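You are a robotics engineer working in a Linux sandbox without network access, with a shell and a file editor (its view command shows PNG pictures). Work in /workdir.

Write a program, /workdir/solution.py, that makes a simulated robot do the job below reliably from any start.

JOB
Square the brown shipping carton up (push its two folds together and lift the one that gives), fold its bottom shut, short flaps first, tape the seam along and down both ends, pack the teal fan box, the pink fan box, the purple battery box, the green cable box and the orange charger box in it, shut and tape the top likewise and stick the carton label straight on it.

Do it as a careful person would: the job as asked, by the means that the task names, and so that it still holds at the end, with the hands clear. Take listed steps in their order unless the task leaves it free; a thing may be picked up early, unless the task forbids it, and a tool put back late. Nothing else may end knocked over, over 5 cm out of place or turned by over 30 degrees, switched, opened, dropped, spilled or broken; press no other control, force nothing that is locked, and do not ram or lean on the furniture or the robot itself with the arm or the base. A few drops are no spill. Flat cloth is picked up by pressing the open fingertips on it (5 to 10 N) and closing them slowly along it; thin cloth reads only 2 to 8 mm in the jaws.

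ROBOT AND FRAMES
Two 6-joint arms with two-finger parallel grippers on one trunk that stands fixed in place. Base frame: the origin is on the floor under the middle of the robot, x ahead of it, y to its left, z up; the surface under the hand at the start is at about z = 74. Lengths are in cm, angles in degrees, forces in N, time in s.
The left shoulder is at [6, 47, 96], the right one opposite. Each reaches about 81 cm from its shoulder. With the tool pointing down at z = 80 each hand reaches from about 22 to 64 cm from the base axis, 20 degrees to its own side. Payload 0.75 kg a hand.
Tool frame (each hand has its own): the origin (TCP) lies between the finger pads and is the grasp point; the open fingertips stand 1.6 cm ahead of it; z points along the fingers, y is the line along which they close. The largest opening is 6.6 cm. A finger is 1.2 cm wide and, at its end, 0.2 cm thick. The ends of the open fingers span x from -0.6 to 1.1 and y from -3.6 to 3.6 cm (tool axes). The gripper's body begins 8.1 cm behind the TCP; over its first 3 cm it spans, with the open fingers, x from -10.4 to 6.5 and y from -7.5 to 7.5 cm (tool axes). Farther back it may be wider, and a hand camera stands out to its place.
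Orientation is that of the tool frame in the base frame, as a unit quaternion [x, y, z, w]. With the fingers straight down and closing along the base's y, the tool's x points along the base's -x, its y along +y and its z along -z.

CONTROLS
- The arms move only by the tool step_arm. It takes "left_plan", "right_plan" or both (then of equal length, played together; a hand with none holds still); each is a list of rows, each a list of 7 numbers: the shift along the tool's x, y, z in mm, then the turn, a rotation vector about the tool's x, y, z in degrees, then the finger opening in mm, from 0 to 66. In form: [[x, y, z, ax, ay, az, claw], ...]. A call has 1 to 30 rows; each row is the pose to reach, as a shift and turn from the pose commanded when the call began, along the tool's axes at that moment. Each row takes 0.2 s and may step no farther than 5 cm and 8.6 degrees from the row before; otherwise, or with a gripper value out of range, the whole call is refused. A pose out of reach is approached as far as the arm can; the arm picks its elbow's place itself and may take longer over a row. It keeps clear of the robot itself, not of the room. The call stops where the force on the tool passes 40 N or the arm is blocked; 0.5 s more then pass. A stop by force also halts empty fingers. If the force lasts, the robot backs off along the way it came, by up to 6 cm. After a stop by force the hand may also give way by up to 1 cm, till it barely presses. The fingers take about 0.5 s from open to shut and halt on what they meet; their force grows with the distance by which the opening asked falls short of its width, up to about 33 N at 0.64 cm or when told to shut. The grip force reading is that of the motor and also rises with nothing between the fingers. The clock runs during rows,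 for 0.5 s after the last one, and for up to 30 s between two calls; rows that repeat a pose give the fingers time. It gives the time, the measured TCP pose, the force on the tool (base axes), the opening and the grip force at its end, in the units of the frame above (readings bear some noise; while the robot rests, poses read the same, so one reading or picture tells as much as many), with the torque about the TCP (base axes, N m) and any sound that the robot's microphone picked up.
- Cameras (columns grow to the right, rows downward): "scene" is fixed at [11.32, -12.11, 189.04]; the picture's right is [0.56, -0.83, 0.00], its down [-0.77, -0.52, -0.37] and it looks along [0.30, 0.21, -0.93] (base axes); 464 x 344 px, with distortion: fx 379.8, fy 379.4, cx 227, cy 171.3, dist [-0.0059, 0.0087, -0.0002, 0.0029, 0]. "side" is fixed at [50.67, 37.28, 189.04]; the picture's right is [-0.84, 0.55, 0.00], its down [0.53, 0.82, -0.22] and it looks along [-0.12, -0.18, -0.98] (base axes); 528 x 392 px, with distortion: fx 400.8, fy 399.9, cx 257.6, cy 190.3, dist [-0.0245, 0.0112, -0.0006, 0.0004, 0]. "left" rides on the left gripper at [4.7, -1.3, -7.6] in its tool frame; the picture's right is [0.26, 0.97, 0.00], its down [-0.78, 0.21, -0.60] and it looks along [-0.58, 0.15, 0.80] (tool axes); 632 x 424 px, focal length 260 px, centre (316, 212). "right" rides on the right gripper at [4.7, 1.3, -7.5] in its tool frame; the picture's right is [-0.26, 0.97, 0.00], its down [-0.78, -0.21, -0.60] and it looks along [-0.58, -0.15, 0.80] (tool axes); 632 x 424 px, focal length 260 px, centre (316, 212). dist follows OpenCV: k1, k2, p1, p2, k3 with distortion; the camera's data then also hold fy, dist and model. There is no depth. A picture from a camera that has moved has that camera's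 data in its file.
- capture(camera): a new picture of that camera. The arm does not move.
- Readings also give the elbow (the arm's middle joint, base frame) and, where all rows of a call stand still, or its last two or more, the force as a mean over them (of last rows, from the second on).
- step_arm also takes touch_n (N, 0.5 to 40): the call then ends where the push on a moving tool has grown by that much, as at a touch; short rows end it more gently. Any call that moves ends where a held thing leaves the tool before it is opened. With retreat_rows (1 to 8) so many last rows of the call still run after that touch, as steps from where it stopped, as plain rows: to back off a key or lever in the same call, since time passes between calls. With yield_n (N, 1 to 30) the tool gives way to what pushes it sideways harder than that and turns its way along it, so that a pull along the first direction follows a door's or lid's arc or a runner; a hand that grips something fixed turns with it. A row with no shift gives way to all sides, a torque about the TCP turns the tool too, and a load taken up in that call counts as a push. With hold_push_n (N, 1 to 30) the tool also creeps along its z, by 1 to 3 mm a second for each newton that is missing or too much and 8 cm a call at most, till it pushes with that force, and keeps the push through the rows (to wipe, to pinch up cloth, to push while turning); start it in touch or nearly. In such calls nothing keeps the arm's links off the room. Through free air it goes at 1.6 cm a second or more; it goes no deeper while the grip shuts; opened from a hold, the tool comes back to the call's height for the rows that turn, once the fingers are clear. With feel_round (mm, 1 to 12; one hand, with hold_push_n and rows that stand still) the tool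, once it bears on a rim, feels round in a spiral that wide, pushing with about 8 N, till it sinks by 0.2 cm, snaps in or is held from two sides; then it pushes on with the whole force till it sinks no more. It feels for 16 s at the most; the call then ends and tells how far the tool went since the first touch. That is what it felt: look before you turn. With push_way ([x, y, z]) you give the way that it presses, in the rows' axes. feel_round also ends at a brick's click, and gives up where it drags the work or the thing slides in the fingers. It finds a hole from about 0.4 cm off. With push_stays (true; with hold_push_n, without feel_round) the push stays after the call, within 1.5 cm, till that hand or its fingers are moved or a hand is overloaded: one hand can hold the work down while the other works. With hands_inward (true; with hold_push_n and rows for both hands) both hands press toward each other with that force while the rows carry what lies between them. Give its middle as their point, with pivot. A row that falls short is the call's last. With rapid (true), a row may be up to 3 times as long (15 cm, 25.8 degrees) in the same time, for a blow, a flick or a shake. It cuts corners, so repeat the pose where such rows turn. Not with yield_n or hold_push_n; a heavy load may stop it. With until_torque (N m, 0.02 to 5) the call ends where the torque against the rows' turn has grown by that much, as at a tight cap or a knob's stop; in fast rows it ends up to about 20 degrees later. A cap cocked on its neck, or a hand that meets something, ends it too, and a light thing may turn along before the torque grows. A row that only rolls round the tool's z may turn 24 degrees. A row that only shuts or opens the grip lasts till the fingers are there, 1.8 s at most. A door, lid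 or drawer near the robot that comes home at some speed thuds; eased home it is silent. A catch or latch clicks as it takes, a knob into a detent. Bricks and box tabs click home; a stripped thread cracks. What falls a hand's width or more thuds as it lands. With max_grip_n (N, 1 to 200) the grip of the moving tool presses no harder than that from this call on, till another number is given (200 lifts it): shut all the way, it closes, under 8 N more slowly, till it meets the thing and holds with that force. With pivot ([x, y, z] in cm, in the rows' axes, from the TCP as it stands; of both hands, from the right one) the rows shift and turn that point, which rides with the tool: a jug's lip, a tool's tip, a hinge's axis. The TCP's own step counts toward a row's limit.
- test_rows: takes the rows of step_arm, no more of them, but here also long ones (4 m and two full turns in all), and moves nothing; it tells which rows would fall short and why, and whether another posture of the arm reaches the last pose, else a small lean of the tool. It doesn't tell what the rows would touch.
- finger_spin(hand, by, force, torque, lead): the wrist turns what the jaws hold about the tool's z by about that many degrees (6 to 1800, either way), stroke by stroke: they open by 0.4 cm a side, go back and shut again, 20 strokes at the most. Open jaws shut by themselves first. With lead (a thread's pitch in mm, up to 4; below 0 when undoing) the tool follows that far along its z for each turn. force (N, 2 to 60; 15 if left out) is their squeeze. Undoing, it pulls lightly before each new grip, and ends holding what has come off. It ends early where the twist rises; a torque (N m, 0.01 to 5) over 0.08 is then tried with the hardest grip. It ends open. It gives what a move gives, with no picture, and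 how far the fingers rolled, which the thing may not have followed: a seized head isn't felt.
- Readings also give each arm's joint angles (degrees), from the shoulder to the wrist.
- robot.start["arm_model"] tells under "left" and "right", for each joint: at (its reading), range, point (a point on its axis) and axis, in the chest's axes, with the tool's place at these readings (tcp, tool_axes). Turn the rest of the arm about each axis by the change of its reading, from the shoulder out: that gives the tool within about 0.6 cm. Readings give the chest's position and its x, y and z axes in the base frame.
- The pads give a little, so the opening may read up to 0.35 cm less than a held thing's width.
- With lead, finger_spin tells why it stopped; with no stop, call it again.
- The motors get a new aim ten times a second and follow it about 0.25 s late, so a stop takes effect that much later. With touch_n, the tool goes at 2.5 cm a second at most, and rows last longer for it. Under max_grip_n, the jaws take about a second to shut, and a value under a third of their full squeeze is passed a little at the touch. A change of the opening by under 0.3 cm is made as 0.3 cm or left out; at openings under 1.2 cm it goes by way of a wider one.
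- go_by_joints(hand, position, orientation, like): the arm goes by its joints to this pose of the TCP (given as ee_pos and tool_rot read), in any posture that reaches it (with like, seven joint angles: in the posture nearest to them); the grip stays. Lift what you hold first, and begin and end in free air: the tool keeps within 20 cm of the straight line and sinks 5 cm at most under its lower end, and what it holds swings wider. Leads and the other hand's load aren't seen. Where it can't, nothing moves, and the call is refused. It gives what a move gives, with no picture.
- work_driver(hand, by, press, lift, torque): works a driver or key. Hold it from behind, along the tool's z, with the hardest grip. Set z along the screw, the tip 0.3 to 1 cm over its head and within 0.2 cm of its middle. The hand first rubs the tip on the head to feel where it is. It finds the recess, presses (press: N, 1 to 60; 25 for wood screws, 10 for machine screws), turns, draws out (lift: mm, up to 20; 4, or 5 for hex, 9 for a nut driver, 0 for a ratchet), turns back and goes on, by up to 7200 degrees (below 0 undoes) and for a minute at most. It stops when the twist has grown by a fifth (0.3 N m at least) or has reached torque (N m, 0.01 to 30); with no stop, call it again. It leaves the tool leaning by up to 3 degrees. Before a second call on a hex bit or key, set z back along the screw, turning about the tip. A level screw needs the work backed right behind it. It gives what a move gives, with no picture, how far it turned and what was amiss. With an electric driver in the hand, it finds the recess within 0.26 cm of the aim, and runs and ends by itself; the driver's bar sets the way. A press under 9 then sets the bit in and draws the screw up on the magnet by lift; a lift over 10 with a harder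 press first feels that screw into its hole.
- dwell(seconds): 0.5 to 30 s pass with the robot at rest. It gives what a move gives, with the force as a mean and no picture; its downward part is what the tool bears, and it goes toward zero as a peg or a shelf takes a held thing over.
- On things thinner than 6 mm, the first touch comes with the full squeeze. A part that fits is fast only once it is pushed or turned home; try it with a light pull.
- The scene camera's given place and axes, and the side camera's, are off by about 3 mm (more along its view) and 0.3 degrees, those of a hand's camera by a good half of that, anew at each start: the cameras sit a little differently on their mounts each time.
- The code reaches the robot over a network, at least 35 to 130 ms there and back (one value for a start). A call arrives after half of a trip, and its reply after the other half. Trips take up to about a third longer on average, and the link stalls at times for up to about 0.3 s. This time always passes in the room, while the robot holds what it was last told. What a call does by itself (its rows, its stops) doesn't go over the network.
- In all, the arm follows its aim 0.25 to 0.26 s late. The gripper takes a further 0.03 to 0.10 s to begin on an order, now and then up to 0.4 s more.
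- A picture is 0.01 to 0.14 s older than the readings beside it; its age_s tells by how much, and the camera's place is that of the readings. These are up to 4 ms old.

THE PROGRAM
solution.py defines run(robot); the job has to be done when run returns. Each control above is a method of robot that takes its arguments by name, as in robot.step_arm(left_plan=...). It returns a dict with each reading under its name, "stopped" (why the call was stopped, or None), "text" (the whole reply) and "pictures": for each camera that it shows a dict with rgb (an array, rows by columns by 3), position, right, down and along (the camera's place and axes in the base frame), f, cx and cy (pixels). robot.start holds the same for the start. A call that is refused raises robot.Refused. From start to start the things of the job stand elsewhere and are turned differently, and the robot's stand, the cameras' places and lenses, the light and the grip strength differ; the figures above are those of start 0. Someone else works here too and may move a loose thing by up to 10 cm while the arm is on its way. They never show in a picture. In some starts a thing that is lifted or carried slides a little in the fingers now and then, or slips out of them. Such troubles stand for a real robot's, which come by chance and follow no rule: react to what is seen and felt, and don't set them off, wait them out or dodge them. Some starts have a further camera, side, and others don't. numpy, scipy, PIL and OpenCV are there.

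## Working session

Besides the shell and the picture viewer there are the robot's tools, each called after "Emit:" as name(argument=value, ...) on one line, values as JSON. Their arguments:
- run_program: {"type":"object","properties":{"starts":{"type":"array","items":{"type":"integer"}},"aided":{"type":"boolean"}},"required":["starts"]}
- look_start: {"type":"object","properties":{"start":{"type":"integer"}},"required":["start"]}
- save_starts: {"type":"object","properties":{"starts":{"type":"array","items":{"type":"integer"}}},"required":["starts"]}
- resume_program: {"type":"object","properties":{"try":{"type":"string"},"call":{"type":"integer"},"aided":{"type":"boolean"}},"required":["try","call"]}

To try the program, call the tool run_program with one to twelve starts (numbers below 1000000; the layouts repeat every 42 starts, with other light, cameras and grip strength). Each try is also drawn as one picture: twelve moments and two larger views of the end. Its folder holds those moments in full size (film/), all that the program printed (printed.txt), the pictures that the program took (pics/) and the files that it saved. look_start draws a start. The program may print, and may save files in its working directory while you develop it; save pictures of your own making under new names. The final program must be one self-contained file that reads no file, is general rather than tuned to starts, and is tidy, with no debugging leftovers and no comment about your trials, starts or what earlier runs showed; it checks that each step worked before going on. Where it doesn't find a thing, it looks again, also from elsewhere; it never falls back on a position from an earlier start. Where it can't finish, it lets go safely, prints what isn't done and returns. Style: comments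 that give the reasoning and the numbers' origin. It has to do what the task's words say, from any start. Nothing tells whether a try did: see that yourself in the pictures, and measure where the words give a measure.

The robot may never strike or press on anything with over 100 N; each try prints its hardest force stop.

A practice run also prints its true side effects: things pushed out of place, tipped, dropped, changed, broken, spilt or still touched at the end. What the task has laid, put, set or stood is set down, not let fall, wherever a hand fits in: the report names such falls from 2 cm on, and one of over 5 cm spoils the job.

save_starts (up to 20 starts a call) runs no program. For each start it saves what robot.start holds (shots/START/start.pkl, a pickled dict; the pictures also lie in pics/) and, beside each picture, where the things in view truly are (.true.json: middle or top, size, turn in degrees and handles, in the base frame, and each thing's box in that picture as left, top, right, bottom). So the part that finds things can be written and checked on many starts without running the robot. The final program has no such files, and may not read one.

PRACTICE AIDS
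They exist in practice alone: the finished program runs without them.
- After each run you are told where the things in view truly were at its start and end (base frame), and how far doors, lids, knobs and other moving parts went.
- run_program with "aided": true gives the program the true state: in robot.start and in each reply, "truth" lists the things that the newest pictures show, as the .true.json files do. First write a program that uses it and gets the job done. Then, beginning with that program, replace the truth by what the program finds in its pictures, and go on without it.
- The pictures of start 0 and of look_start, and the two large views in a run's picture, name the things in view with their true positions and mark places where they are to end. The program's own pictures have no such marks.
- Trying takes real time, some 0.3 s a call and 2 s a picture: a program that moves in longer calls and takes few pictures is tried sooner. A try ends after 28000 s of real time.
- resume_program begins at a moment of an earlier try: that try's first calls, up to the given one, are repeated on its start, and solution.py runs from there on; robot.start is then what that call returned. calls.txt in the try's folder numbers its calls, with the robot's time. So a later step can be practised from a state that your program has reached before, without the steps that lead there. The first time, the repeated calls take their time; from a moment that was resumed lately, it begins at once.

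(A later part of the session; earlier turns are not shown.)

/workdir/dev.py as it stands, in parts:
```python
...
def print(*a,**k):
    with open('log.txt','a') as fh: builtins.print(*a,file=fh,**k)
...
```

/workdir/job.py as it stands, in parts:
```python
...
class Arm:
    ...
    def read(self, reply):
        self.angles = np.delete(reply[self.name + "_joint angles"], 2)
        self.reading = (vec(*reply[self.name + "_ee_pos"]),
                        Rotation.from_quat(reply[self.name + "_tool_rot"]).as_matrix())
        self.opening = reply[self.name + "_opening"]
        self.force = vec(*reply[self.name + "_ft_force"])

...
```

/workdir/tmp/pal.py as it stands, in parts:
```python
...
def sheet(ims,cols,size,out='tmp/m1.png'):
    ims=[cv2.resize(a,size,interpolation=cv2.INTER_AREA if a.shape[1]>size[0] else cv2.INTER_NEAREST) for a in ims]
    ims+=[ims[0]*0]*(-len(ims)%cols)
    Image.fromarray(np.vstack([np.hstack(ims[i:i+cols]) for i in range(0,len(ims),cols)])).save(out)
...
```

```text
truly, at the start (base frame, cm): brown shipping carton middle [39.0, 19.0, 74.2], turned -90.0 degrees; teal fan box middle [48.0, 38.5, 77.3], turned 0.0 degrees; brown shipping carton inside top [34.5, 19.0, 83.3], turned -90.0 degrees; pink fan box middle [51.7, 56.1, 77.3], turned -19.0 degrees; purple battery box middle [31.0, 35.1, 75.2], turned 14.0 degrees; green cable box middle [25.3, 45.4, 75.2], turned -104.0 degrees; orange charger box middle [30.8, 59.0, 75.7], turned -15.0 degrees; carton label middle [49.5, -34.0, 81.5], turned -90.0 degrees; brown shipping carton back wall middle [39.0, 1.0, 75.2], turned to 178.0 degrees (shut 90.0, open 0.0); brown shipping carton back bottom flap middle [29.4, 1.0, 75.2], turned to 0.0 degrees (shut 90.0, open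 0.0); brown shipping carton right wall middle [39.0, -2.5, 74.5], turned to 2.0 degrees (shut 90.0, open 0.0); brown shipping carton right bottom flap middle [29.8, -2.5, 74.5], turned to -0.0 degrees (shut 90.0, open 0.0); brown shipping carton back top flap middle [48.6, 1.0, 75.2], turned to 0.0 degrees (shut 90.0, open 0.0); red tape gun middle [40.4, -21.1, 76.9], turned 10.0 degrees; brown shipping carton front bottom flap middle [29.4, 19.0, 74.2], turned to 0.0 degrees (shut 90.0, open 0.0); brown shipping carton left wall middle [39.0, 22.5, 74.9], turned to 2.0 degrees (shut 90.0, open 0.0)
truly, at the end (base frame, cm): brown shipping carton middle [48.6, 2.7, 79.2], turned -96.0 degrees; carton label middle [43.7, 3.3, 84.5], turned -7.0 degrees; brown shipping carton right top flap middle [38.6, -4.4, 83.9], turned to 90.0 degrees (shut 90.0, open 0.0); brown shipping carton left top flap middle [40.4, 11.7, 83.9], turned to 90.0 degrees (shut 90.0, open 0.0); brown shipping carton right wall middle [38.1, -8.9, 79.2], turned to 89.7 degrees (shut 90.0, open 0.0); brown shipping carton left wall middle [40.8, 16.3, 79.2], turned to 89.7 degrees (shut 90.0, open 0.0); brown shipping carton back top flap middle [34.9, 4.1, 84.3], turned to 90.3 degrees (shut 90.0, open 0.0); red tape gun middle [41.0, -20.5, 76.9], turned 11.0 degrees; brown shipping carton front top flap middle [44.1, 3.2, 84.3], turned to 90.3 degrees (shut 90.0, open 0.0); brown shipping carton back wall middle [30.3, 4.6, 79.2], turned to 90.3 degrees (shut 90.0, open 0.0); label feeder middle [52.1, -34.0, 77.7], turned -90.0 degrees; brown shipping carton back bottom flap middle [34.9, 4.1, 74.2], turned to 90.0 degrees (shut 90.0, open 0.0)
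truly, parts that move: brown shipping carton back wall turns from 90 (shut) to 0 (open) degrees: 178 at the start, 45 to 178 on the way, 90.3 at the end; brown shipping carton back bottom flap turns from 90 (shut) to 0 (open) degrees: 0 at the start, -0.6 to 90.3 on the way, 90 at the end; brown shipping carton right wall turns from 90 (shut) to 0 (open) degrees: 2 at the start, 2 to 135 on the way, 89.7 at the end; brown shipping carton right bottom flap turns from 90 (shut) to 0 (open) degrees: -0 at the start, -0.6 to 110.8 on the way, 89.7 at the end; brown shipping carton back top flap turns from 90 (shut) to 0 (open) degrees: 0 at the start, -15.4 to 90.3 on the way, 90.3 at the end; brown shipping carton front bottom flap turns from 90 (shut) to 0 (open) degrees: 0 at the start, 0 to 90.3 on the way, 90 at the end; brown shipping carton left wall turns from 90 (shut) to 0 (open) degrees: 2 at the start, 2 to 135 on the way, 89.7 at the end; brown shipping carton left bottom flap turns from 90 (shut) to 0 (open) degrees: 0 at the start, -1.2 to 110.1 on the way, 89.8 at the end
While taping, the arm was stopped: stopped in row 6 (right hand): the held thing left the tool; the commanded pose is now the measured one.
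The carton is packed and labelled.

start 232: the program ran to its end; ended at 933 s after 597 calls; force stops 0; side effects: none; picture: runs/170_start232/film.png
truly, at the start (base frame, cm): brown shipping carton middle [39.0, 14.0, 74.2], turned -90.0 degrees; teal fan box middle [58.7, 33.1, 77.3], turned 5.0 degrees; brown shipping carton inside top [34.5, 14.0, 83.3], turned -90.0 degrees; pink fan box middle [47.8, 47.9, 77.3], turned -51.0 degrees; purple battery box middle [28.7, 53.2, 75.2], turned -166.0 degrees; green cable box middle [25.9, 36.0, 75.2], turned 63.0 degrees; orange charger box middle [31.5, 46.4, 75.7], turned 1.0 degrees; carton label middle [49.5, -39.0, 81.5], turned -90.0 degrees; label feeder middle [52.1, -39.0, 77.7], turned -90.0 degrees; red tape gun middle [40.4, -26.1, 76.9], turned 10.0 degrees; brown shipping carton left wall middle [39.0, 17.5, 74.9], turned to 2.0 degrees (shut 90.0, open 0.0); brown shipping carton left top flap middle [48.2, 17.5, 74.9], turned to 0.0 degrees (shut 90.0, open 0.0); brown shipping carton left bottom flap middle [29.8, 17.5, 74.9], turned to 0.0 degrees (shut 90.0, open 0.0); brown shipping carton front top flap middle [48.6, 14.0, 74.2], turned to 0.0 degrees (shut 90.0, open 0.0); brown shipping carton front bottom flap middle [29.4, 14.0, 74.2], turned to 0.0 degrees (shut 90.0, open 0.0); wide plug middle [46.8, -79.4, 74.4], turned -90.0 degrees
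truly, at the end (base frame, cm): brown shipping carton middle [54.1, 0.5, 79.2], turned -101.0 degrees; carton label middle [49.5, 1.2, 84.5], turned -11.0 degrees; brown shipping carton right top flap middle [43.4, -5.9, 83.9], turned to 90.0 degrees (shut 90.0, open 0.0); brown shipping carton right wall middle [42.6, -10.3, 79.2], turned to 89.0 degrees (shut 90.0, open 0.0); brown shipping carton back top flap middle [40.5, 2.8, 84.3], turned to 89.9 degrees (shut 90.0, open 0.0); red tape gun middle [40.9, -26.1, 76.9], turned 10.0 degrees; brown shipping carton left top flap middle [46.6, 10.1, 83.9], turned to 90.0 degrees (shut 90.0, open 0.0); brown shipping carton left wall middle [47.4, 14.6, 79.2], turned to 89.0 degrees (shut 90.0, open 0.0); brown shipping carton back wall middle [36.0, 3.7, 79.2], turned to 91.0 degrees (shut 90.0, open 0.0); brown shipping carton front top flap middle [49.6, 1.4, 84.3], turned to 90.3 degrees (shut 90.0, open 0.0); label feeder middle [52.1, -39.0, 77.7], turned -90.0 degrees
truly, parts that move: brown shipping carton left wall turns from 90 (shut) to 0 (open) degrees: 2 at the start, 2 to 135 on the way, 89 at the end; brown shipping carton left top flap turns from 90 (shut) to 0 (open) degrees: 0 at the start, -0.5 to 105.9 on the way, 90 at the end; brown shipping carton left bottom flap turns from 90 (shut) to 0 (open) degrees: 0 at the start, -0.8 to 109.6 on the way, 89.8 at the end; brown shipping carton front top flap turns from 90 (shut) to 0 (open) degrees: 0 at the start, -17.1 to 90.3 on the way, 90.3 at the end; brown shipping carton front bottom flap turns from 90 (shut) to 0 (open) degrees: 0 at the start, 0 to 90.3 on the way, 90 at the end; brown shipping carton back bottom flap turns from 90 (shut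) to 0 (open) degrees: 0 at the start, -0.3 to 90.3 on the way, 90 at the end; brown shipping carton back wall turns from 90 (shut) to 0 (open) degrees: 178 at the start, 45 to 178 on the way, 91 at the end; brown shipping carton back top flap turns from 90 (shut) to 0 (open) degrees: 0 at the start, -18.2 to 90.3 on the way, 89.9 at the end
While packing the purple box, the fingers missed the purple box.
The carton is packed and labelled.

start 233: the program ran to its end; ended at 900 s after 578 calls; force stops 0; side effects: none; picture: runs/170_start233/film.png
truly, at the start (base frame, cm): brown shipping carton middle [42.6, 12.1, 74.2], turned -91.0 degrees; teal fan box middle [50.1, 54.1, 77.3], turned -167.0 degrees; brown shipping carton inside top [38.1, 12.2, 83.3], turned -91.0 degrees; pink fan box middle [62.3, 39.1, 77.3], turned 9.0 degrees; purple battery box middle [34.7, 33.2, 75.2], turned 146.0 degrees; green cable box middle [58.3, 26.6, 75.2], turned 139.0 degrees; orange charger box middle [29.1, 50.3, 75.7], turned 5.0 degrees; carton label middle [61.1, -25.5, 81.5], turned -85.0 degrees; brown shipping carton back bottom flap middle [32.8, -5.8, 75.2], turned to 0.0 degrees (shut 90.0, open 0.0); brown shipping carton front bottom flap middle [32.9, 12.2, 74.2], turned to 0.0 degrees (shut 90.0, open 0.0); brown shipping carton left bottom flap middle [33.3, 15.7, 74.9], turned to 0.0 degrees (shut 90.0, open 0.0); brown shipping carton back wall middle [42.4, -5.9, 75.2], turned to 178.0 degrees (shut 90.0, open 0.0); brown shipping carton left wall middle [42.6, 15.6, 74.9], turned to 2.0 degrees (shut 90.0, open 0.0); brown shipping carton back top flap middle [52.0, -6.0, 75.2], turned to 0.0 degrees (shut 90.0, open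 0.0); brown shipping carton front top flap middle [52.2, 12.0, 74.2], turned to 0.0 degrees (shut 90.0, open 0.0); brown shipping carton left top flap middle [51.8, 15.5, 74.9], turned to 0.0 degrees (shut 90.0, open 0.0)
truly, at the end (base frame, cm): brown shipping carton middle [52.5, -0.3, 79.2], turned -101.0 degrees; carton label middle [47.9, 0.7, 84.5], turned -12.0 degrees; brown shipping carton right top flap middle [42.1, -6.3, 83.9], turned to 90.0 degrees (shut 90.0, open 0.0); brown shipping carton right wall middle [41.1, -10.8, 79.2], turned to 91.5 degrees (shut 90.0, open 0.0); red tape gun middle [38.1, -26.6, 76.9], turned 5.0 degrees; brown shipping carton left top flap middle [45.0, 9.7, 83.9], turned to 90.0 degrees (shut 90.0, open 0.0); brown shipping carton back top flap middle [39.1, 2.8, 84.3], turned to 90.3 degrees (shut 90.0, open 0.0); brown shipping carton left wall middle [46.0, 14.1, 79.2], turned to 91.5 degrees (shut 90.0, open 0.0); brown shipping carton front top flap middle [48.0, 0.5, 84.3], turned to 90.3 degrees (shut 90.0, open 0.0); brown shipping carton back wall middle [34.6, 3.7, 79.2], turned to 88.5 degrees (shut 90.0, open 0.0)
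truly, parts that move: brown shipping carton back bottom flap turns from 90 (shut) to 0 (open) degrees: 0 at the start, -0.5 to 90.3 on the way, 90 at the end; brown shipping carton front bottom flap turns from 90 (shut) to 0 (open) degrees: 0 at the start, 0 to 90.3 on the way, 90 at the end; brown shipping carton left bottom flap turns from 90 (shut) to 0 (open) degrees: 0 at the start, -1 to 109.6 on the way, 89.8 at the end; brown shipping carton back wall turns from 90 (shut) to 0 (open) degrees: 178 at the start, 45 to 178 on the way, 88.5 at the end; brown shipping carton left wall turns from 90 (shut) to 0 (open) degrees: 2 at the start, 2 to 135 on the way, 91.5 at the end; brown shipping carton back top flap turns from 90 (shut) to 0 (open) degrees: 0 at the start, -17.8 to 90.3 on the way, 90.3 at the end; brown shipping carton front top flap turns from 90 (shut) to 0 (open) degrees: 0 at the start, -17.6 to 90.3 on the way, 90.3 at the end; brown shipping carton left top flap turns from 90 (shut) to 0 (open) degrees: 0 at the start, -1.6 to 105.9 on the way, 90 at the end
The carton is packed and labelled.
```

View /workdir/runs/170_start231/film.png

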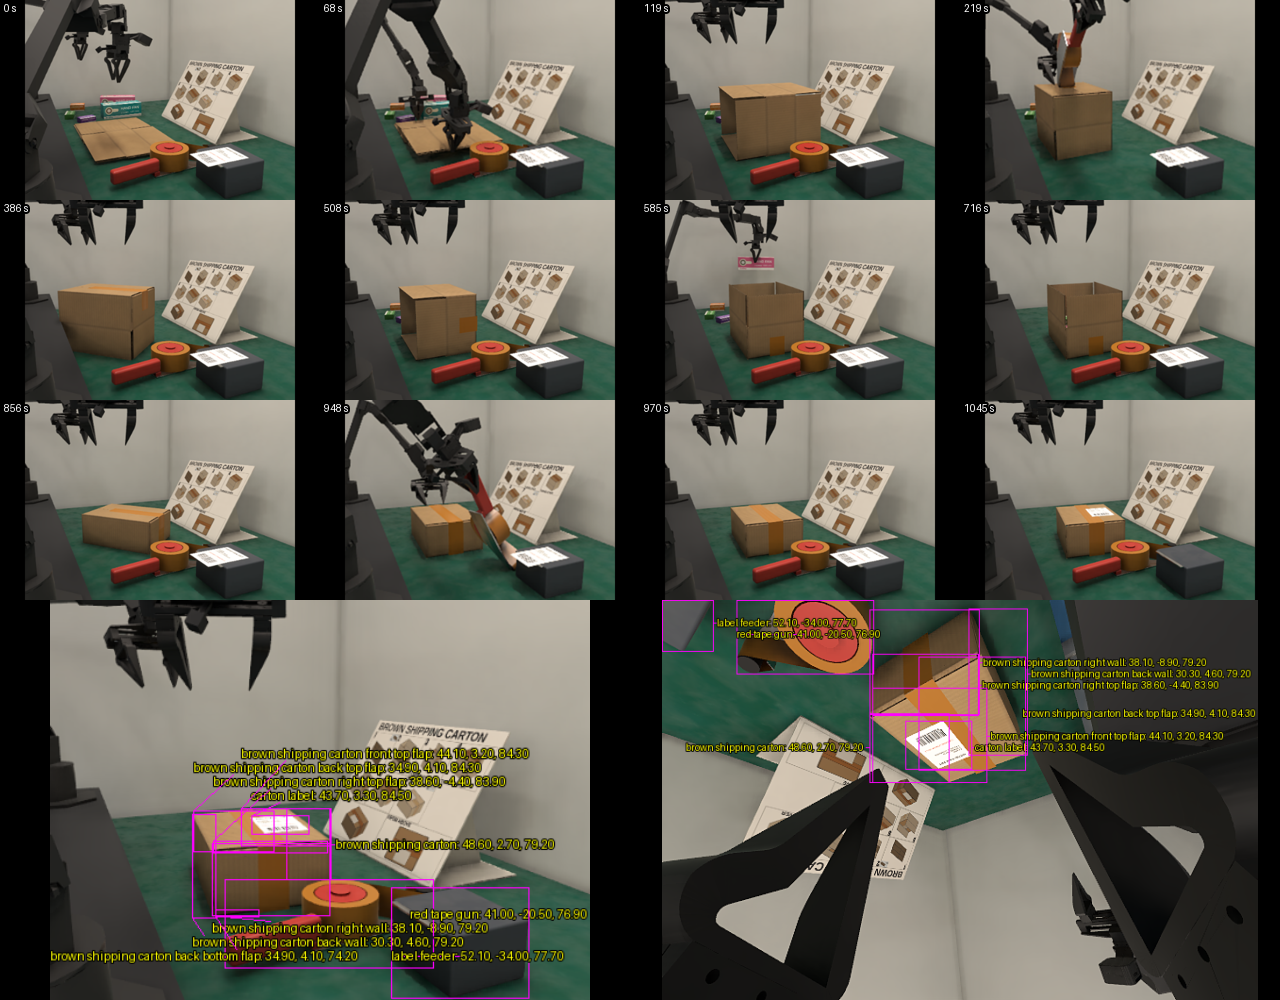

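```bash
cd /workdir && ls runs/170_start231 runs/170_start231/film; ls runs/170_start231/pics | grep -c png; ls runs/170_start231/pics | grep png | tr '\n' ' ' | cut -c1-2500; head -5 runs/170_start231/calls.txt | cut -c1-200; python3 -c "
from PIL import Image;import glob
for f in sorted(glob.glob('runs/170_start231/film/*'))[-3:]: print(f,Image.open(f).size)"
```

```text
runs/170_start231:
calls.txt
film
film.png
pics
printed.txt
solution.py

runs/170_start231/film:
00_0s.png
01_68s.png
02_119s.png
03_219s.png
04_386s.png
05_508s.png
06_585s.png
07_716s.png
08_856s.png
09_948s.png
10_970s.png
11_1045s.png
182
000_left.png 000_right.png 000_scene.png 000_side.png 005_left.png 006_right.png 008_left.png 009_right.png 012_left.png 013_right.png 016_left.png 017_right.png 019_left.png 020_right.png 023_scene.png 024_side.png 025_left.png 026_right.png 028_left.png 029_right.png 032_scene.png 033_side.png 034_left.png 035_right.png 080_scene.png 081_side.png 082_left.png 083_right.png 096_scene.png 097_side.png 098_left.png 099_right.png 106_scene.png 107_side.png 108_left.png 109_right.png 124_scene.png 125_side.png 126_right.png 128_right.png 138_left.png 154_right.png 156_right.png 158_right.png 161_right.png 163_right.png 165_right.png 167_right.png 168_scene.png 169_side.png 188_right.png 190_right.png 193_right.png 195_right.png 197_right.png 199_right.png 201_right.png 202_scene.png 203_side.png 225_right.png 227_scene.png 228_side.png 229_right.png 232_scene.png 233_side.png 234_left.png 235_right.png 241_scene.png 242_side.png 243_left.png 244_right.png 250_scene.png 251_side.png 252_left.png 253_right.png 259_scene.png 260_side.png 261_left.png 262_right.png 263_scene.png 264_side.png 265_right.png 269_right.png 278_left.png 301_right.png 303_scene.png 304_side.png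 305_right.png 308_scene.png 309_side.png 310_left.png 311_right.png 321_scene.png 322_side.png 323_left.png 324_right.png 334_scene.png 335_side.png 336_left.png 337_right.png 341_left.png 349_scene.png 350_side.png 351_right.png 360_left.png 365_left.png 377_scene.png 378_side.png 379_right.png 388_left.png 397_left.png 406_scene.png 407_side.png 408_right.png 417_left.png 422_left.png 433_scene.png 434_side.png 435_right.png 444_left.png 448_left.png 455_scene.png 456_side.png 457_right.png 466_left.png 468_scene.png 469_side.png 470_left.png 471_right.png 480_scene.png 481_side.png 482_left.png 483_right.png 495_scene.png 496_side.png 497_right.png 499_right.png 508_left.png 511_left.png 534_right.png 536_scene.png 537_side.png 538_right.png 541_scene.png 542_side.png 543_left.png 544_right.png 550_scene.png 551_side.png 552_left.png 553_right.png 559_scene.png 560_side.png 561_left.png 562_right.png 568_scene.png 569_side.png 570_left.png 571_right.png 575_scene.png 576_side.png 577_left.png 578_right.png 579_scene.png 580_side.png 581_right.png 585_right.png 595_left.png 618_right.png 620_scene.png 621_side.png 622_right.png 625_scene.png 626_side.png 627_left.png 628_right.png 631_right.png 641_left.png 660_scene.png 661_side.png 662_left.png 663_right.png 
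1 0.9 s go_by_joints
2 1.8 s go_by_joints
3 6.3 s step_arm
4 6.5 s capture
5 6.6 s capture
runs/170_start231/film/09_948s.png (640, 400)
runs/170_start231/film/10_970s.png (640, 400)
runs/170_start231/film/11_1045s.png (640, 400)
```

```bash
cd /workdir && cat > sheet.py <<'E'
import sys,glob,os,json,numpy as np
from PIL import Image,ImageDraw
def groups(d):
    P=sorted((int(os.path.basename(f).split('_')[0]),os.path.basename(f).split('_')[1][:-4],f) for f in glob.glob(d+'/pics/*.png'))
    G=[]
    for p in P:
        if G and p[0]-G[-1][-1][0]<=1: G[-1].append(p)
        else: G.append([p])
    return G
def brown_crop(f,w,h):
    im=Image.open(f).convert('RGB'); j=json.load(open(f[:-4]+'.json'))
    try:
        c=j.get('camera',j); d=np.array([41,3.5,80])-np.array(c['position'])
        u=c['cx']+c['f']*d@c['right']/(d@c['along']); v=c['cy']+c['f']*d@c['down']/(d@c['along'])
    except Exception as e: u,v=316,110
    v=max(v,100); return im.crop((u-120,v-100,u+120,v+100)).resize((w,h),Image.LANCZOS)
D=sorted(glob.glob(f'runs/{sys.argv[1]}_*'))
W=Image.new('RGB',(2*(300+2*240),200*((len(D)+1)//2)))
for i,d in enumerate(D):
    G=groups(d); N=[[p[1] for p in g] for g in G]
    k=[k for k in range(1,len(G)-1) if N[k]==['left'] and 'scene' in N[k-1] and 'left' not in N[k-1] and 'left' in N[k+1] and 'right' in N[k+1]]
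    x,y=i%2*780,i//2*200
    if k: W.paste(Image.open(G[k[-1]][0][2]).crop((116,0,516,267)).resize((300,200),Image.LANCZOS),(x,y))
    for n,c in enumerate(('left','right')):
        f=[p[2] for g in G for p in g if p[1]==c][-1]; W.paste(brown_crop(f,240,200),(x+300+240*n,y))
    ImageDraw.Draw(W).text((x+3,y+3),d.split('start')[1],fill=(255,255,0))
W.save('tmp/sheet.png')
E
python3 sheet.py 170; head -c 400 runs/170_start231/pics/662_left.json
```

```text
{"position": [24.2, 34.53, 113.92], "right": [0.8265, 0.5452, -0.14], "down": [0.3356, -0.2775, 0.9002], "along": [0.4519, -0.791, -0.4123], "f": 259.6, "cx": 316.0, "cy": 212.0, "age_s": 0.089}
```

View /workdir/tmp/sheet.png

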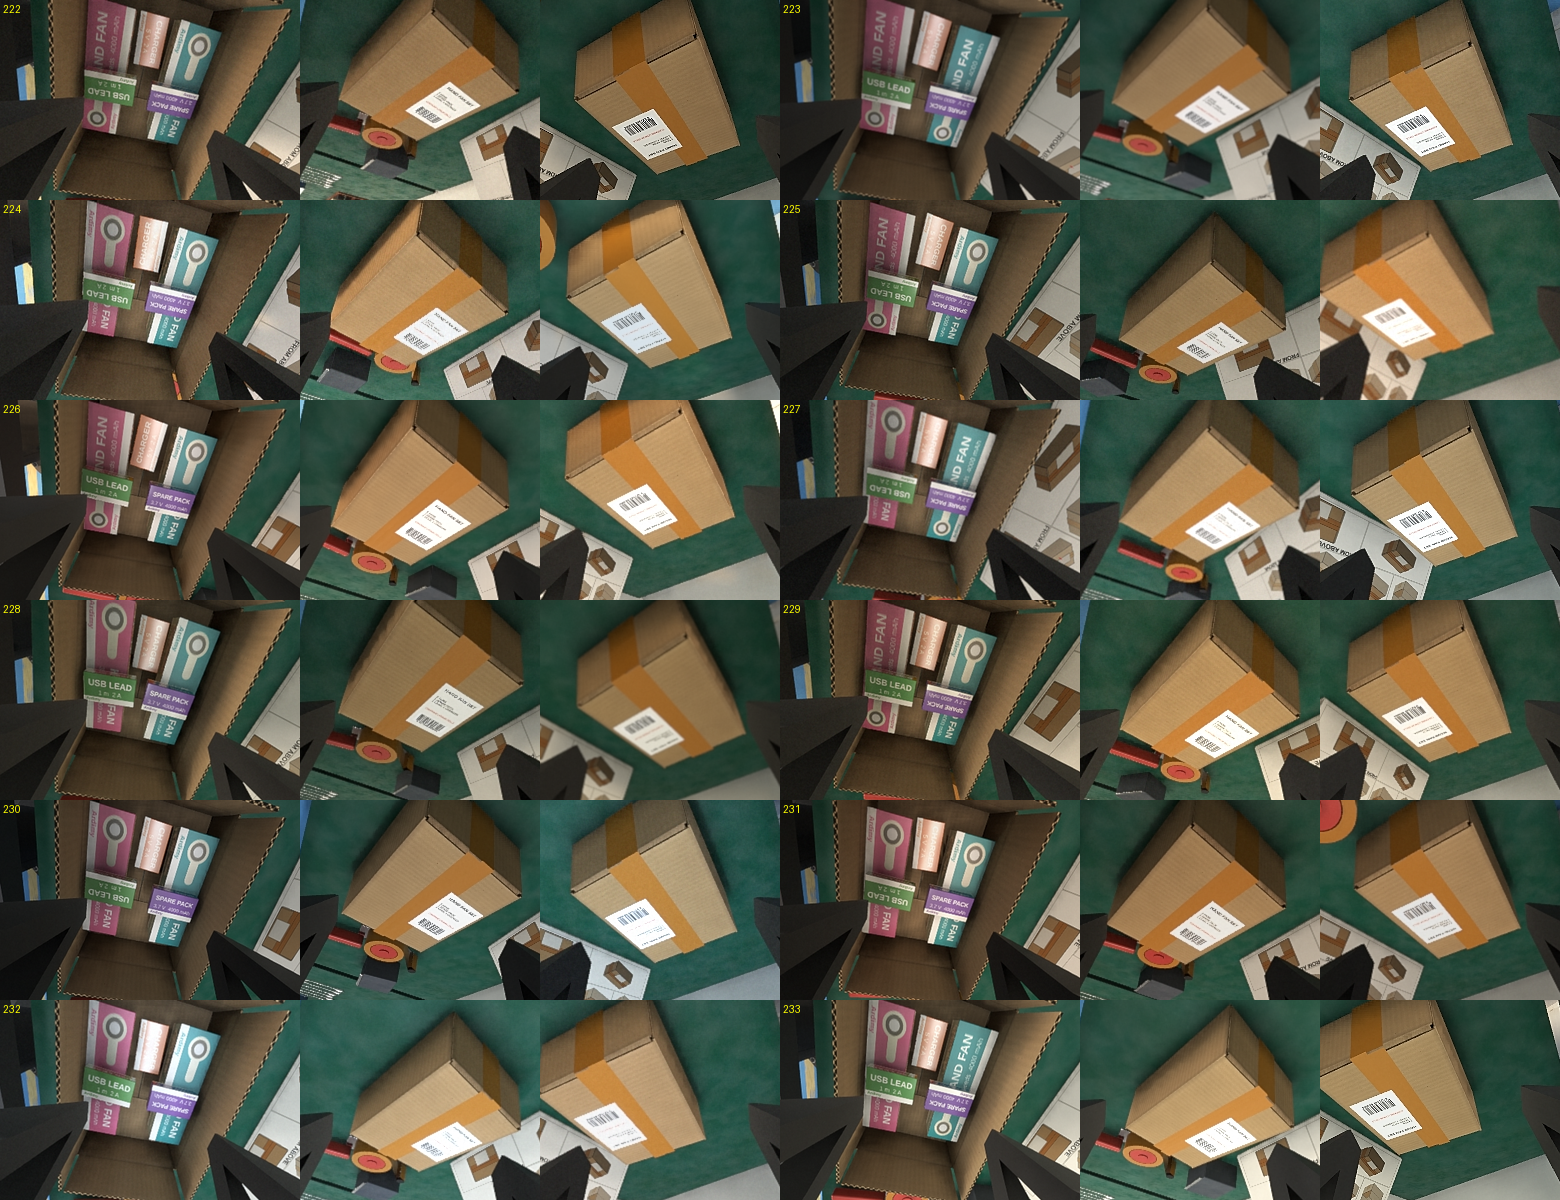

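```bash
cd /workdir && cat > sheet2.py <<'E'
import sys
exec(open('sheet.py').read().split('D=sorted')[0].replace('[41,3.5,80]','[38,4,86]').replace('u-120,v-100,u+120,v+100','u-150,v-125,u+150,v+125').replace('max(v,100)','max(v,125)'))
D=sorted(glob.glob(f'runs/{sys.argv[1]}_*'))
W=Image.new('RGB',(3*480,200*((len(D)+2)//3)))
for i,d in enumerate(D):
    G=groups(d); N=[[p[1] for p in g] for g in G]
    full=lambda n:'left' in n and 'right' in n and 'scene' in n
    k=[k for k in range(20,len(G)) if N[k]==['left'] and all(full(N[k-j]) for j in (1,2,3))][0]
    while full(N[k-1]): k-=1
    x,y=i%3*480,i//3*200
    for n,c in enumerate(('left','right')):
        f=[p[2] for p in G[k] if p[1]==c][-1]; W.paste(brown_crop(f,240,200),(x+240*n,y))
    ImageDraw.Draw(W).text((x+3,y+3),d.split('start')[1],fill=(255,255,0))
W.save('tmp/sheet2.png')
E
python3 sheet2.py 170
```

```text
(no output)
```

View /workdir/tmp/sheet2.png

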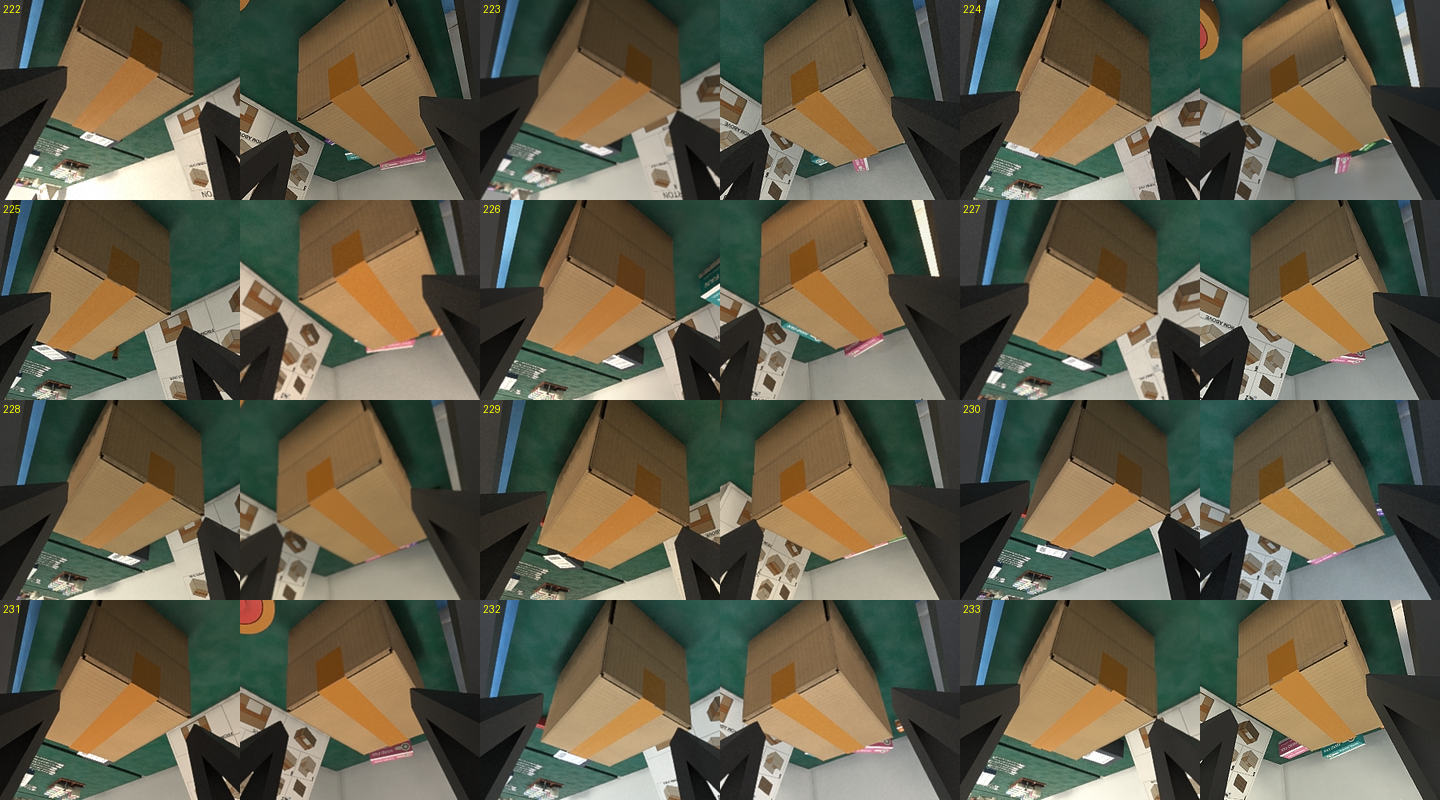

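Emit:
run_program(starts=[234,235,236,237,238,239,240,241,242,243,244,245])

```text
start 234: the program ran to its end; ended at 1229 s after 735 calls; force stops 2, the hardest at 64 N; side effects: none; picture: runs/171_start234/film.png
truly, at the start (base frame, cm): brown shipping carton middle [39.0, 14.0, 74.2], turned -90.0 degrees; teal fan box middle [49.2, 36.1, 77.3], turned -32.0 degrees; brown shipping carton inside top [34.5, 14.0, 83.3], turned -90.0 degrees; pink fan box middle [49.4, 51.7, 77.3], turned 173.0 degrees; purple battery box middle [31.0, 32.2, 75.2], turned 0.0 degrees; green cable box middle [31.0, 39.2, 75.2], turned -3.0 degrees; orange charger box middle [32.6, 52.9, 75.7], turned -156.0 degrees; carton label middle [49.5, -39.0, 81.5], turned -90.0 degrees; label feeder middle [52.1, -39.0, 77.7], turned -90.0 degrees; red tape gun middle [40.4, -26.1, 76.9], turned 10.0 degrees; brown shipping carton left bottom flap middle [29.8, 17.5, 74.9], turned to 0.0 degrees (shut 90.0, open 0.0); brown shipping carton left wall middle [39.0, 17.5, 74.9], turned to 2.0 degrees (shut 90.0, open 0.0); brown shipping carton left top flap middle [48.2, 17.5, 74.9], turned to 0.0 degrees (shut 90.0, open 0.0); brown shipping carton front bottom flap middle [29.4, 14.0, 74.2], turned to 0.0 degrees (shut 90.0, open 0.0); wide plug middle [46.8, -79.4, 74.4], turned -90.0 degrees
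truly, at the end (base frame, cm): brown shipping carton middle [48.5, 3.7, 79.2], turned -93.0 degrees; carton label middle [44.0, 4.1, 84.5], turned -3.0 degrees; brown shipping carton left top flap middle [39.6, 12.6, 83.9], turned to 90.0 degrees (shut 90.0, open 0.0); brown shipping carton right top flap middle [39.0, -3.7, 83.9], turned to 90.0 degrees (shut 90.0, open 0.0); brown shipping carton right wall middle [38.7, -8.2, 79.2], turned to 91.4 degrees (shut 90.0, open 0.0); brown shipping carton left wall middle [40.0, 17.1, 79.2], turned to 91.4 degrees (shut 90.0, open 0.0); brown shipping carton back top flap middle [34.7, 4.9, 84.3], turned to 90.1 degrees (shut 90.0, open 0.0); red tape gun middle [41.4, -25.9, 76.9], turned 10.0 degrees; brown shipping carton back wall middle [30.2, 5.1, 79.2], turned to 88.6 degrees (shut 90.0, open 0.0); brown shipping carton front top flap middle [43.9, 4.0, 84.3], turned to 90.3 degrees (shut 90.0, open 0.0); label feeder middle [52.1, -39.0, 77.7], turned -90.0 degrees
truly, parts that move: brown shipping carton left bottom flap turns from 90 (shut) to 0 (open) degrees: 0 at the start, -1.3 to 109.9 on the way, 89.8 at the end; brown shipping carton left wall turns from 90 (shut) to 0 (open) degrees: 2 at the start, 2 to 135 on the way, 91.4 at the end; brown shipping carton left top flap turns from 90 (shut) to 0 (open) degrees: 0 at the start, -1.5 to 90.6 on the way, 90 at the end; brown shipping carton front bottom flap turns from 90 (shut) to 0 (open) degrees: 0 at the start, 0 to 90.3 on the way, 90 at the end; brown shipping carton right bottom flap turns from 90 (shut) to 0 (open) degrees: -0 at the start, -1.4 to 110.4 on the way, 89.8 at the end; brown shipping carton right wall turns from 90 (shut) to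 0 (open) degrees: 2 at the start, 2 to 135 on the way, 91.4 at the end; brown shipping carton back bottom flap turns from 90 (shut) to 0 (open) degrees: 0 at the start, -1.5 to 90.3 on the way, 90 at the end; brown shipping carton front top flap turns from 90 (shut) to 0 (open) degrees: 0 at the start, -17.6 to 90.3 on the way, 90.3 at the end
While taping, the arm was stopped: stopped in row 5 (right hand): the held thing left the tool; the commanded pose is now the measured one.
While putting the tape gun back, the arm was stopped: stopped in row 3 (left hand): the force on the tool passed its limit at 43 N (the readings are from after the stop); the commanded pose is now the measured one.
While putting the tape gun back, the arm was stopped: stopped in row 2 (right hand): the held thing left the tool; the commanded pose is now the measured one.
While putting the tape gun back, the arm was stopped: stopped in row 9 (right hand): the force on the tool passed its limit at 64 N (the readings are from after the stop); the commanded pose is now the measured one.
While putting the tape gun back, the arm was stopped: stopped in row 3 (right hand): the held thing left the tool; the commanded pose is now the measured one.
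The carton is packed and labelled.

start 235: the program ran to its end; ended at 945 s after 596 calls; force stops 0; side effects: none; picture: runs/171_start235/film.png
truly, at the start (base frame, cm): brown shipping carton middle [38.3, 12.8, 74.2], turned -84.0 degrees; teal fan box middle [54.3, 32.3, 77.3], turned 171.0 degrees; brown shipping carton inside top [33.9, 12.4, 83.3], turned -84.0 degrees; pink fan box middle [52.7, 43.4, 77.3], turned 1.0 degrees; purple battery box middle [35.8, 53.7, 75.2], turned 169.0 degrees; green cable box middle [37.4, 43.0, 75.2], turned -31.0 degrees; orange charger box middle [58.5, 52.3, 75.7], turned -20.0 degrees; carton label middle [58.7, -41.5, 81.5], turned -113.0 degrees; brown shipping carton back bottom flap middle [30.7, -6.1, 75.2], turned to 0.0 degrees (shut 90.0, open 0.0); brown shipping carton front bottom flap middle [28.7, 11.8, 74.2], turned to 0.0 degrees (shut 90.0, open 0.0); brown shipping carton left bottom flap middle [28.7, 15.3, 74.9], turned to 0.0 degrees (shut 90.0, open 0.0); brown shipping carton back wall middle [40.2, -5.0, 75.2], turned to 178.0 degrees (shut 90.0, open 0.0); brown shipping carton left wall middle [37.9, 16.3, 74.9], turned to 2.0 degrees (shut 90.0, open 0.0); brown shipping carton back top flap middle [49.8, -4.0, 75.2], turned to 0.0 degrees (shut 90.0, open 0.0); brown shipping carton front top flap middle [47.9, 13.9, 74.2], turned to 0.0 degrees (shut 90.0, open 0.0); brown shipping carton left top flap middle [47.1, 17.3, 74.9], turned to 0.0 degrees (shut 90.0, open 0.0)
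truly, at the end (base frame, cm): brown shipping carton middle [48.3, 3.6, 79.2], turned -94.0 degrees; carton label middle [43.6, 4.1, 84.5], turned -4.0 degrees; brown shipping carton right top flap middle [38.7, -3.7, 83.9], turned to 90.0 degrees (shut 90.0, open 0.0); brown shipping carton left top flap middle [39.6, 12.5, 83.9], turned to 90.0 degrees (shut 90.0, open 0.0); brown shipping carton right wall middle [38.3, -8.3, 79.2], turned to 91.5 degrees (shut 90.0, open 0.0); brown shipping carton left wall middle [40.0, 17.1, 79.2], turned to 91.5 degrees (shut 90.0, open 0.0); brown shipping carton back top flap middle [34.6, 5.0, 84.3], turned to 90.2 degrees (shut 90.0, open 0.0); brown shipping carton front top flap middle [43.7, 3.9, 84.3], turned to 90.3 degrees (shut 90.0, open 0.0); brown shipping carton back wall middle [30.0, 5.3, 79.2], turned to 88.5 degrees (shut 90.0, open 0.0); red tape gun middle [48.4, -25.7, 76.9], turned 9.0 degrees
truly, parts that move: brown shipping carton back bottom flap turns from 90 (shut) to 0 (open) degrees: 0 at the start, -0.6 to 90.3 on the way, 90 at the end; brown shipping carton front bottom flap turns from 90 (shut) to 0 (open) degrees: 0 at the start, 0 to 90.3 on the way, 90 at the end; brown shipping carton left bottom flap turns from 90 (shut) to 0 (open) degrees: 0 at the start, -1.2 to 109.9 on the way, 89.8 at the end; brown shipping carton back wall turns from 90 (shut) to 0 (open) degrees: 178 at the start, 45 to 178 on the way, 88.5 at the end; brown shipping carton left wall turns from 90 (shut) to 0 (open) degrees: 2 at the start, 2 to 135 on the way, 91.5 at the end; brown shipping carton back top flap turns from 90 (shut) to 0 (open) degrees: 0 at the start, -18.5 to 90.3 on the way, 90.2 at the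 end; brown shipping carton front top flap turns from 90 (shut) to 0 (open) degrees: 0 at the start, -18.1 to 90.3 on the way, 90.3 at the end; brown shipping carton left top flap turns from 90 (shut) to 0 (open) degrees: 0 at the start, -0.5 to 105.9 on the way, 90 at the end
While taping, the arm was stopped: stopped in row 8 (right hand): the held thing left the tool; the commanded pose is now the measured one.
The carton is packed and labelled.

start 236: the program ran to its end; ended at 905 s after 581 calls; force stops 0; side effects: none; picture: runs/171_start236/film.png
truly, at the start (base frame, cm): teal fan box middle [47.6, 34.6, 77.3], turned 6.0 degrees; brown shipping carton inside top [38.9, 12.6, 83.3], turned -96.0 degrees; pink fan box middle [47.8, 45.7, 77.3], turned -170.0 degrees; purple battery box middle [32.3, 31.8, 75.2], turned -147.0 degrees; green cable box middle [32.6, 41.0, 75.2], turned 5.0 degrees; orange charger box middle [27.3, 47.4, 75.7], turned -3.0 degrees; carton label middle [46.5, -42.0, 81.5], turned -83.0 degrees; brown shipping carton back bottom flap middle [31.9, -4.8, 75.2], turned to 0.0 degrees (shut 90.0, open 0.0); brown shipping carton back wall middle [41.5, -5.7, 75.2], turned to 178.0 degrees (shut 90.0, open 0.0); brown shipping carton right bottom flap middle [32.0, -8.3, 74.5], turned to -0.0 degrees (shut 90.0, open 0.0); brown shipping carton right wall middle [41.2, -9.3, 74.5], turned to 2.0 degrees (shut 90.0, open 0.0); brown shipping carton front bottom flap middle [33.7, 13.1, 74.2], turned to 0.0 degrees (shut 90.0, open 0.0); brown shipping carton left bottom flap middle [34.5, 16.6, 74.9], turned to 0.0 degrees (shut 90.0, open 0.0); brown shipping carton back top flap middle [51.1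, -6.7, 75.2], turned to 0.0 degrees (shut 90.0, open 0.0); brown shipping carton left wall middle [43.7, 15.6, 74.9], turned to 2.0 degrees (shut 90.0, open 0.0); brown shipping carton front top flap middle [52.9, 11.2, 74.2], turned to 0.0 degrees (shut 90.0, open 0.0)
truly, at the end (base frame, cm): brown shipping carton middle [49.6, 1.7, 79.2], turned -99.0 degrees; carton label middle [45.4, 2.7, 84.5], turned -9.0 degrees; brown shipping carton right top flap middle [39.4, -4.7, 83.9], turned to 90.0 degrees (shut 90.0, open 0.0); brown shipping carton right wall middle [38.6, -9.2, 79.2], turned to 91.5 degrees (shut 90.0, open 0.0); brown shipping carton left top flap middle [41.7, 11.4, 83.9], turned to 90.0 degrees (shut 90.0, open 0.0); red tape gun middle [38.7, -25.9, 76.9], turned -1.0 degrees; brown shipping carton back top flap middle [36.1, 4.3, 84.3], turned to 90.3 degrees (shut 90.0, open 0.0); brown shipping carton left wall middle [42.6, 15.9, 79.2], turned to 91.5 degrees (shut 90.0, open 0.0); brown shipping carton front top flap middle [45.1, 2.4, 84.3], turned to 90.3 degrees (shut 90.0, open 0.0); brown shipping carton back wall middle [31.5, 5.0, 79.2], turned to 88.5 degrees (shut 90.0, open 0.0); brown shipping carton back bottom flap middle [36.1, 4.3, 74.2], turned to 90.0 degrees (shut 90.0, open 0.0); label feeder middle [49.0, -41.7, 77.7], turned -83.0 degrees
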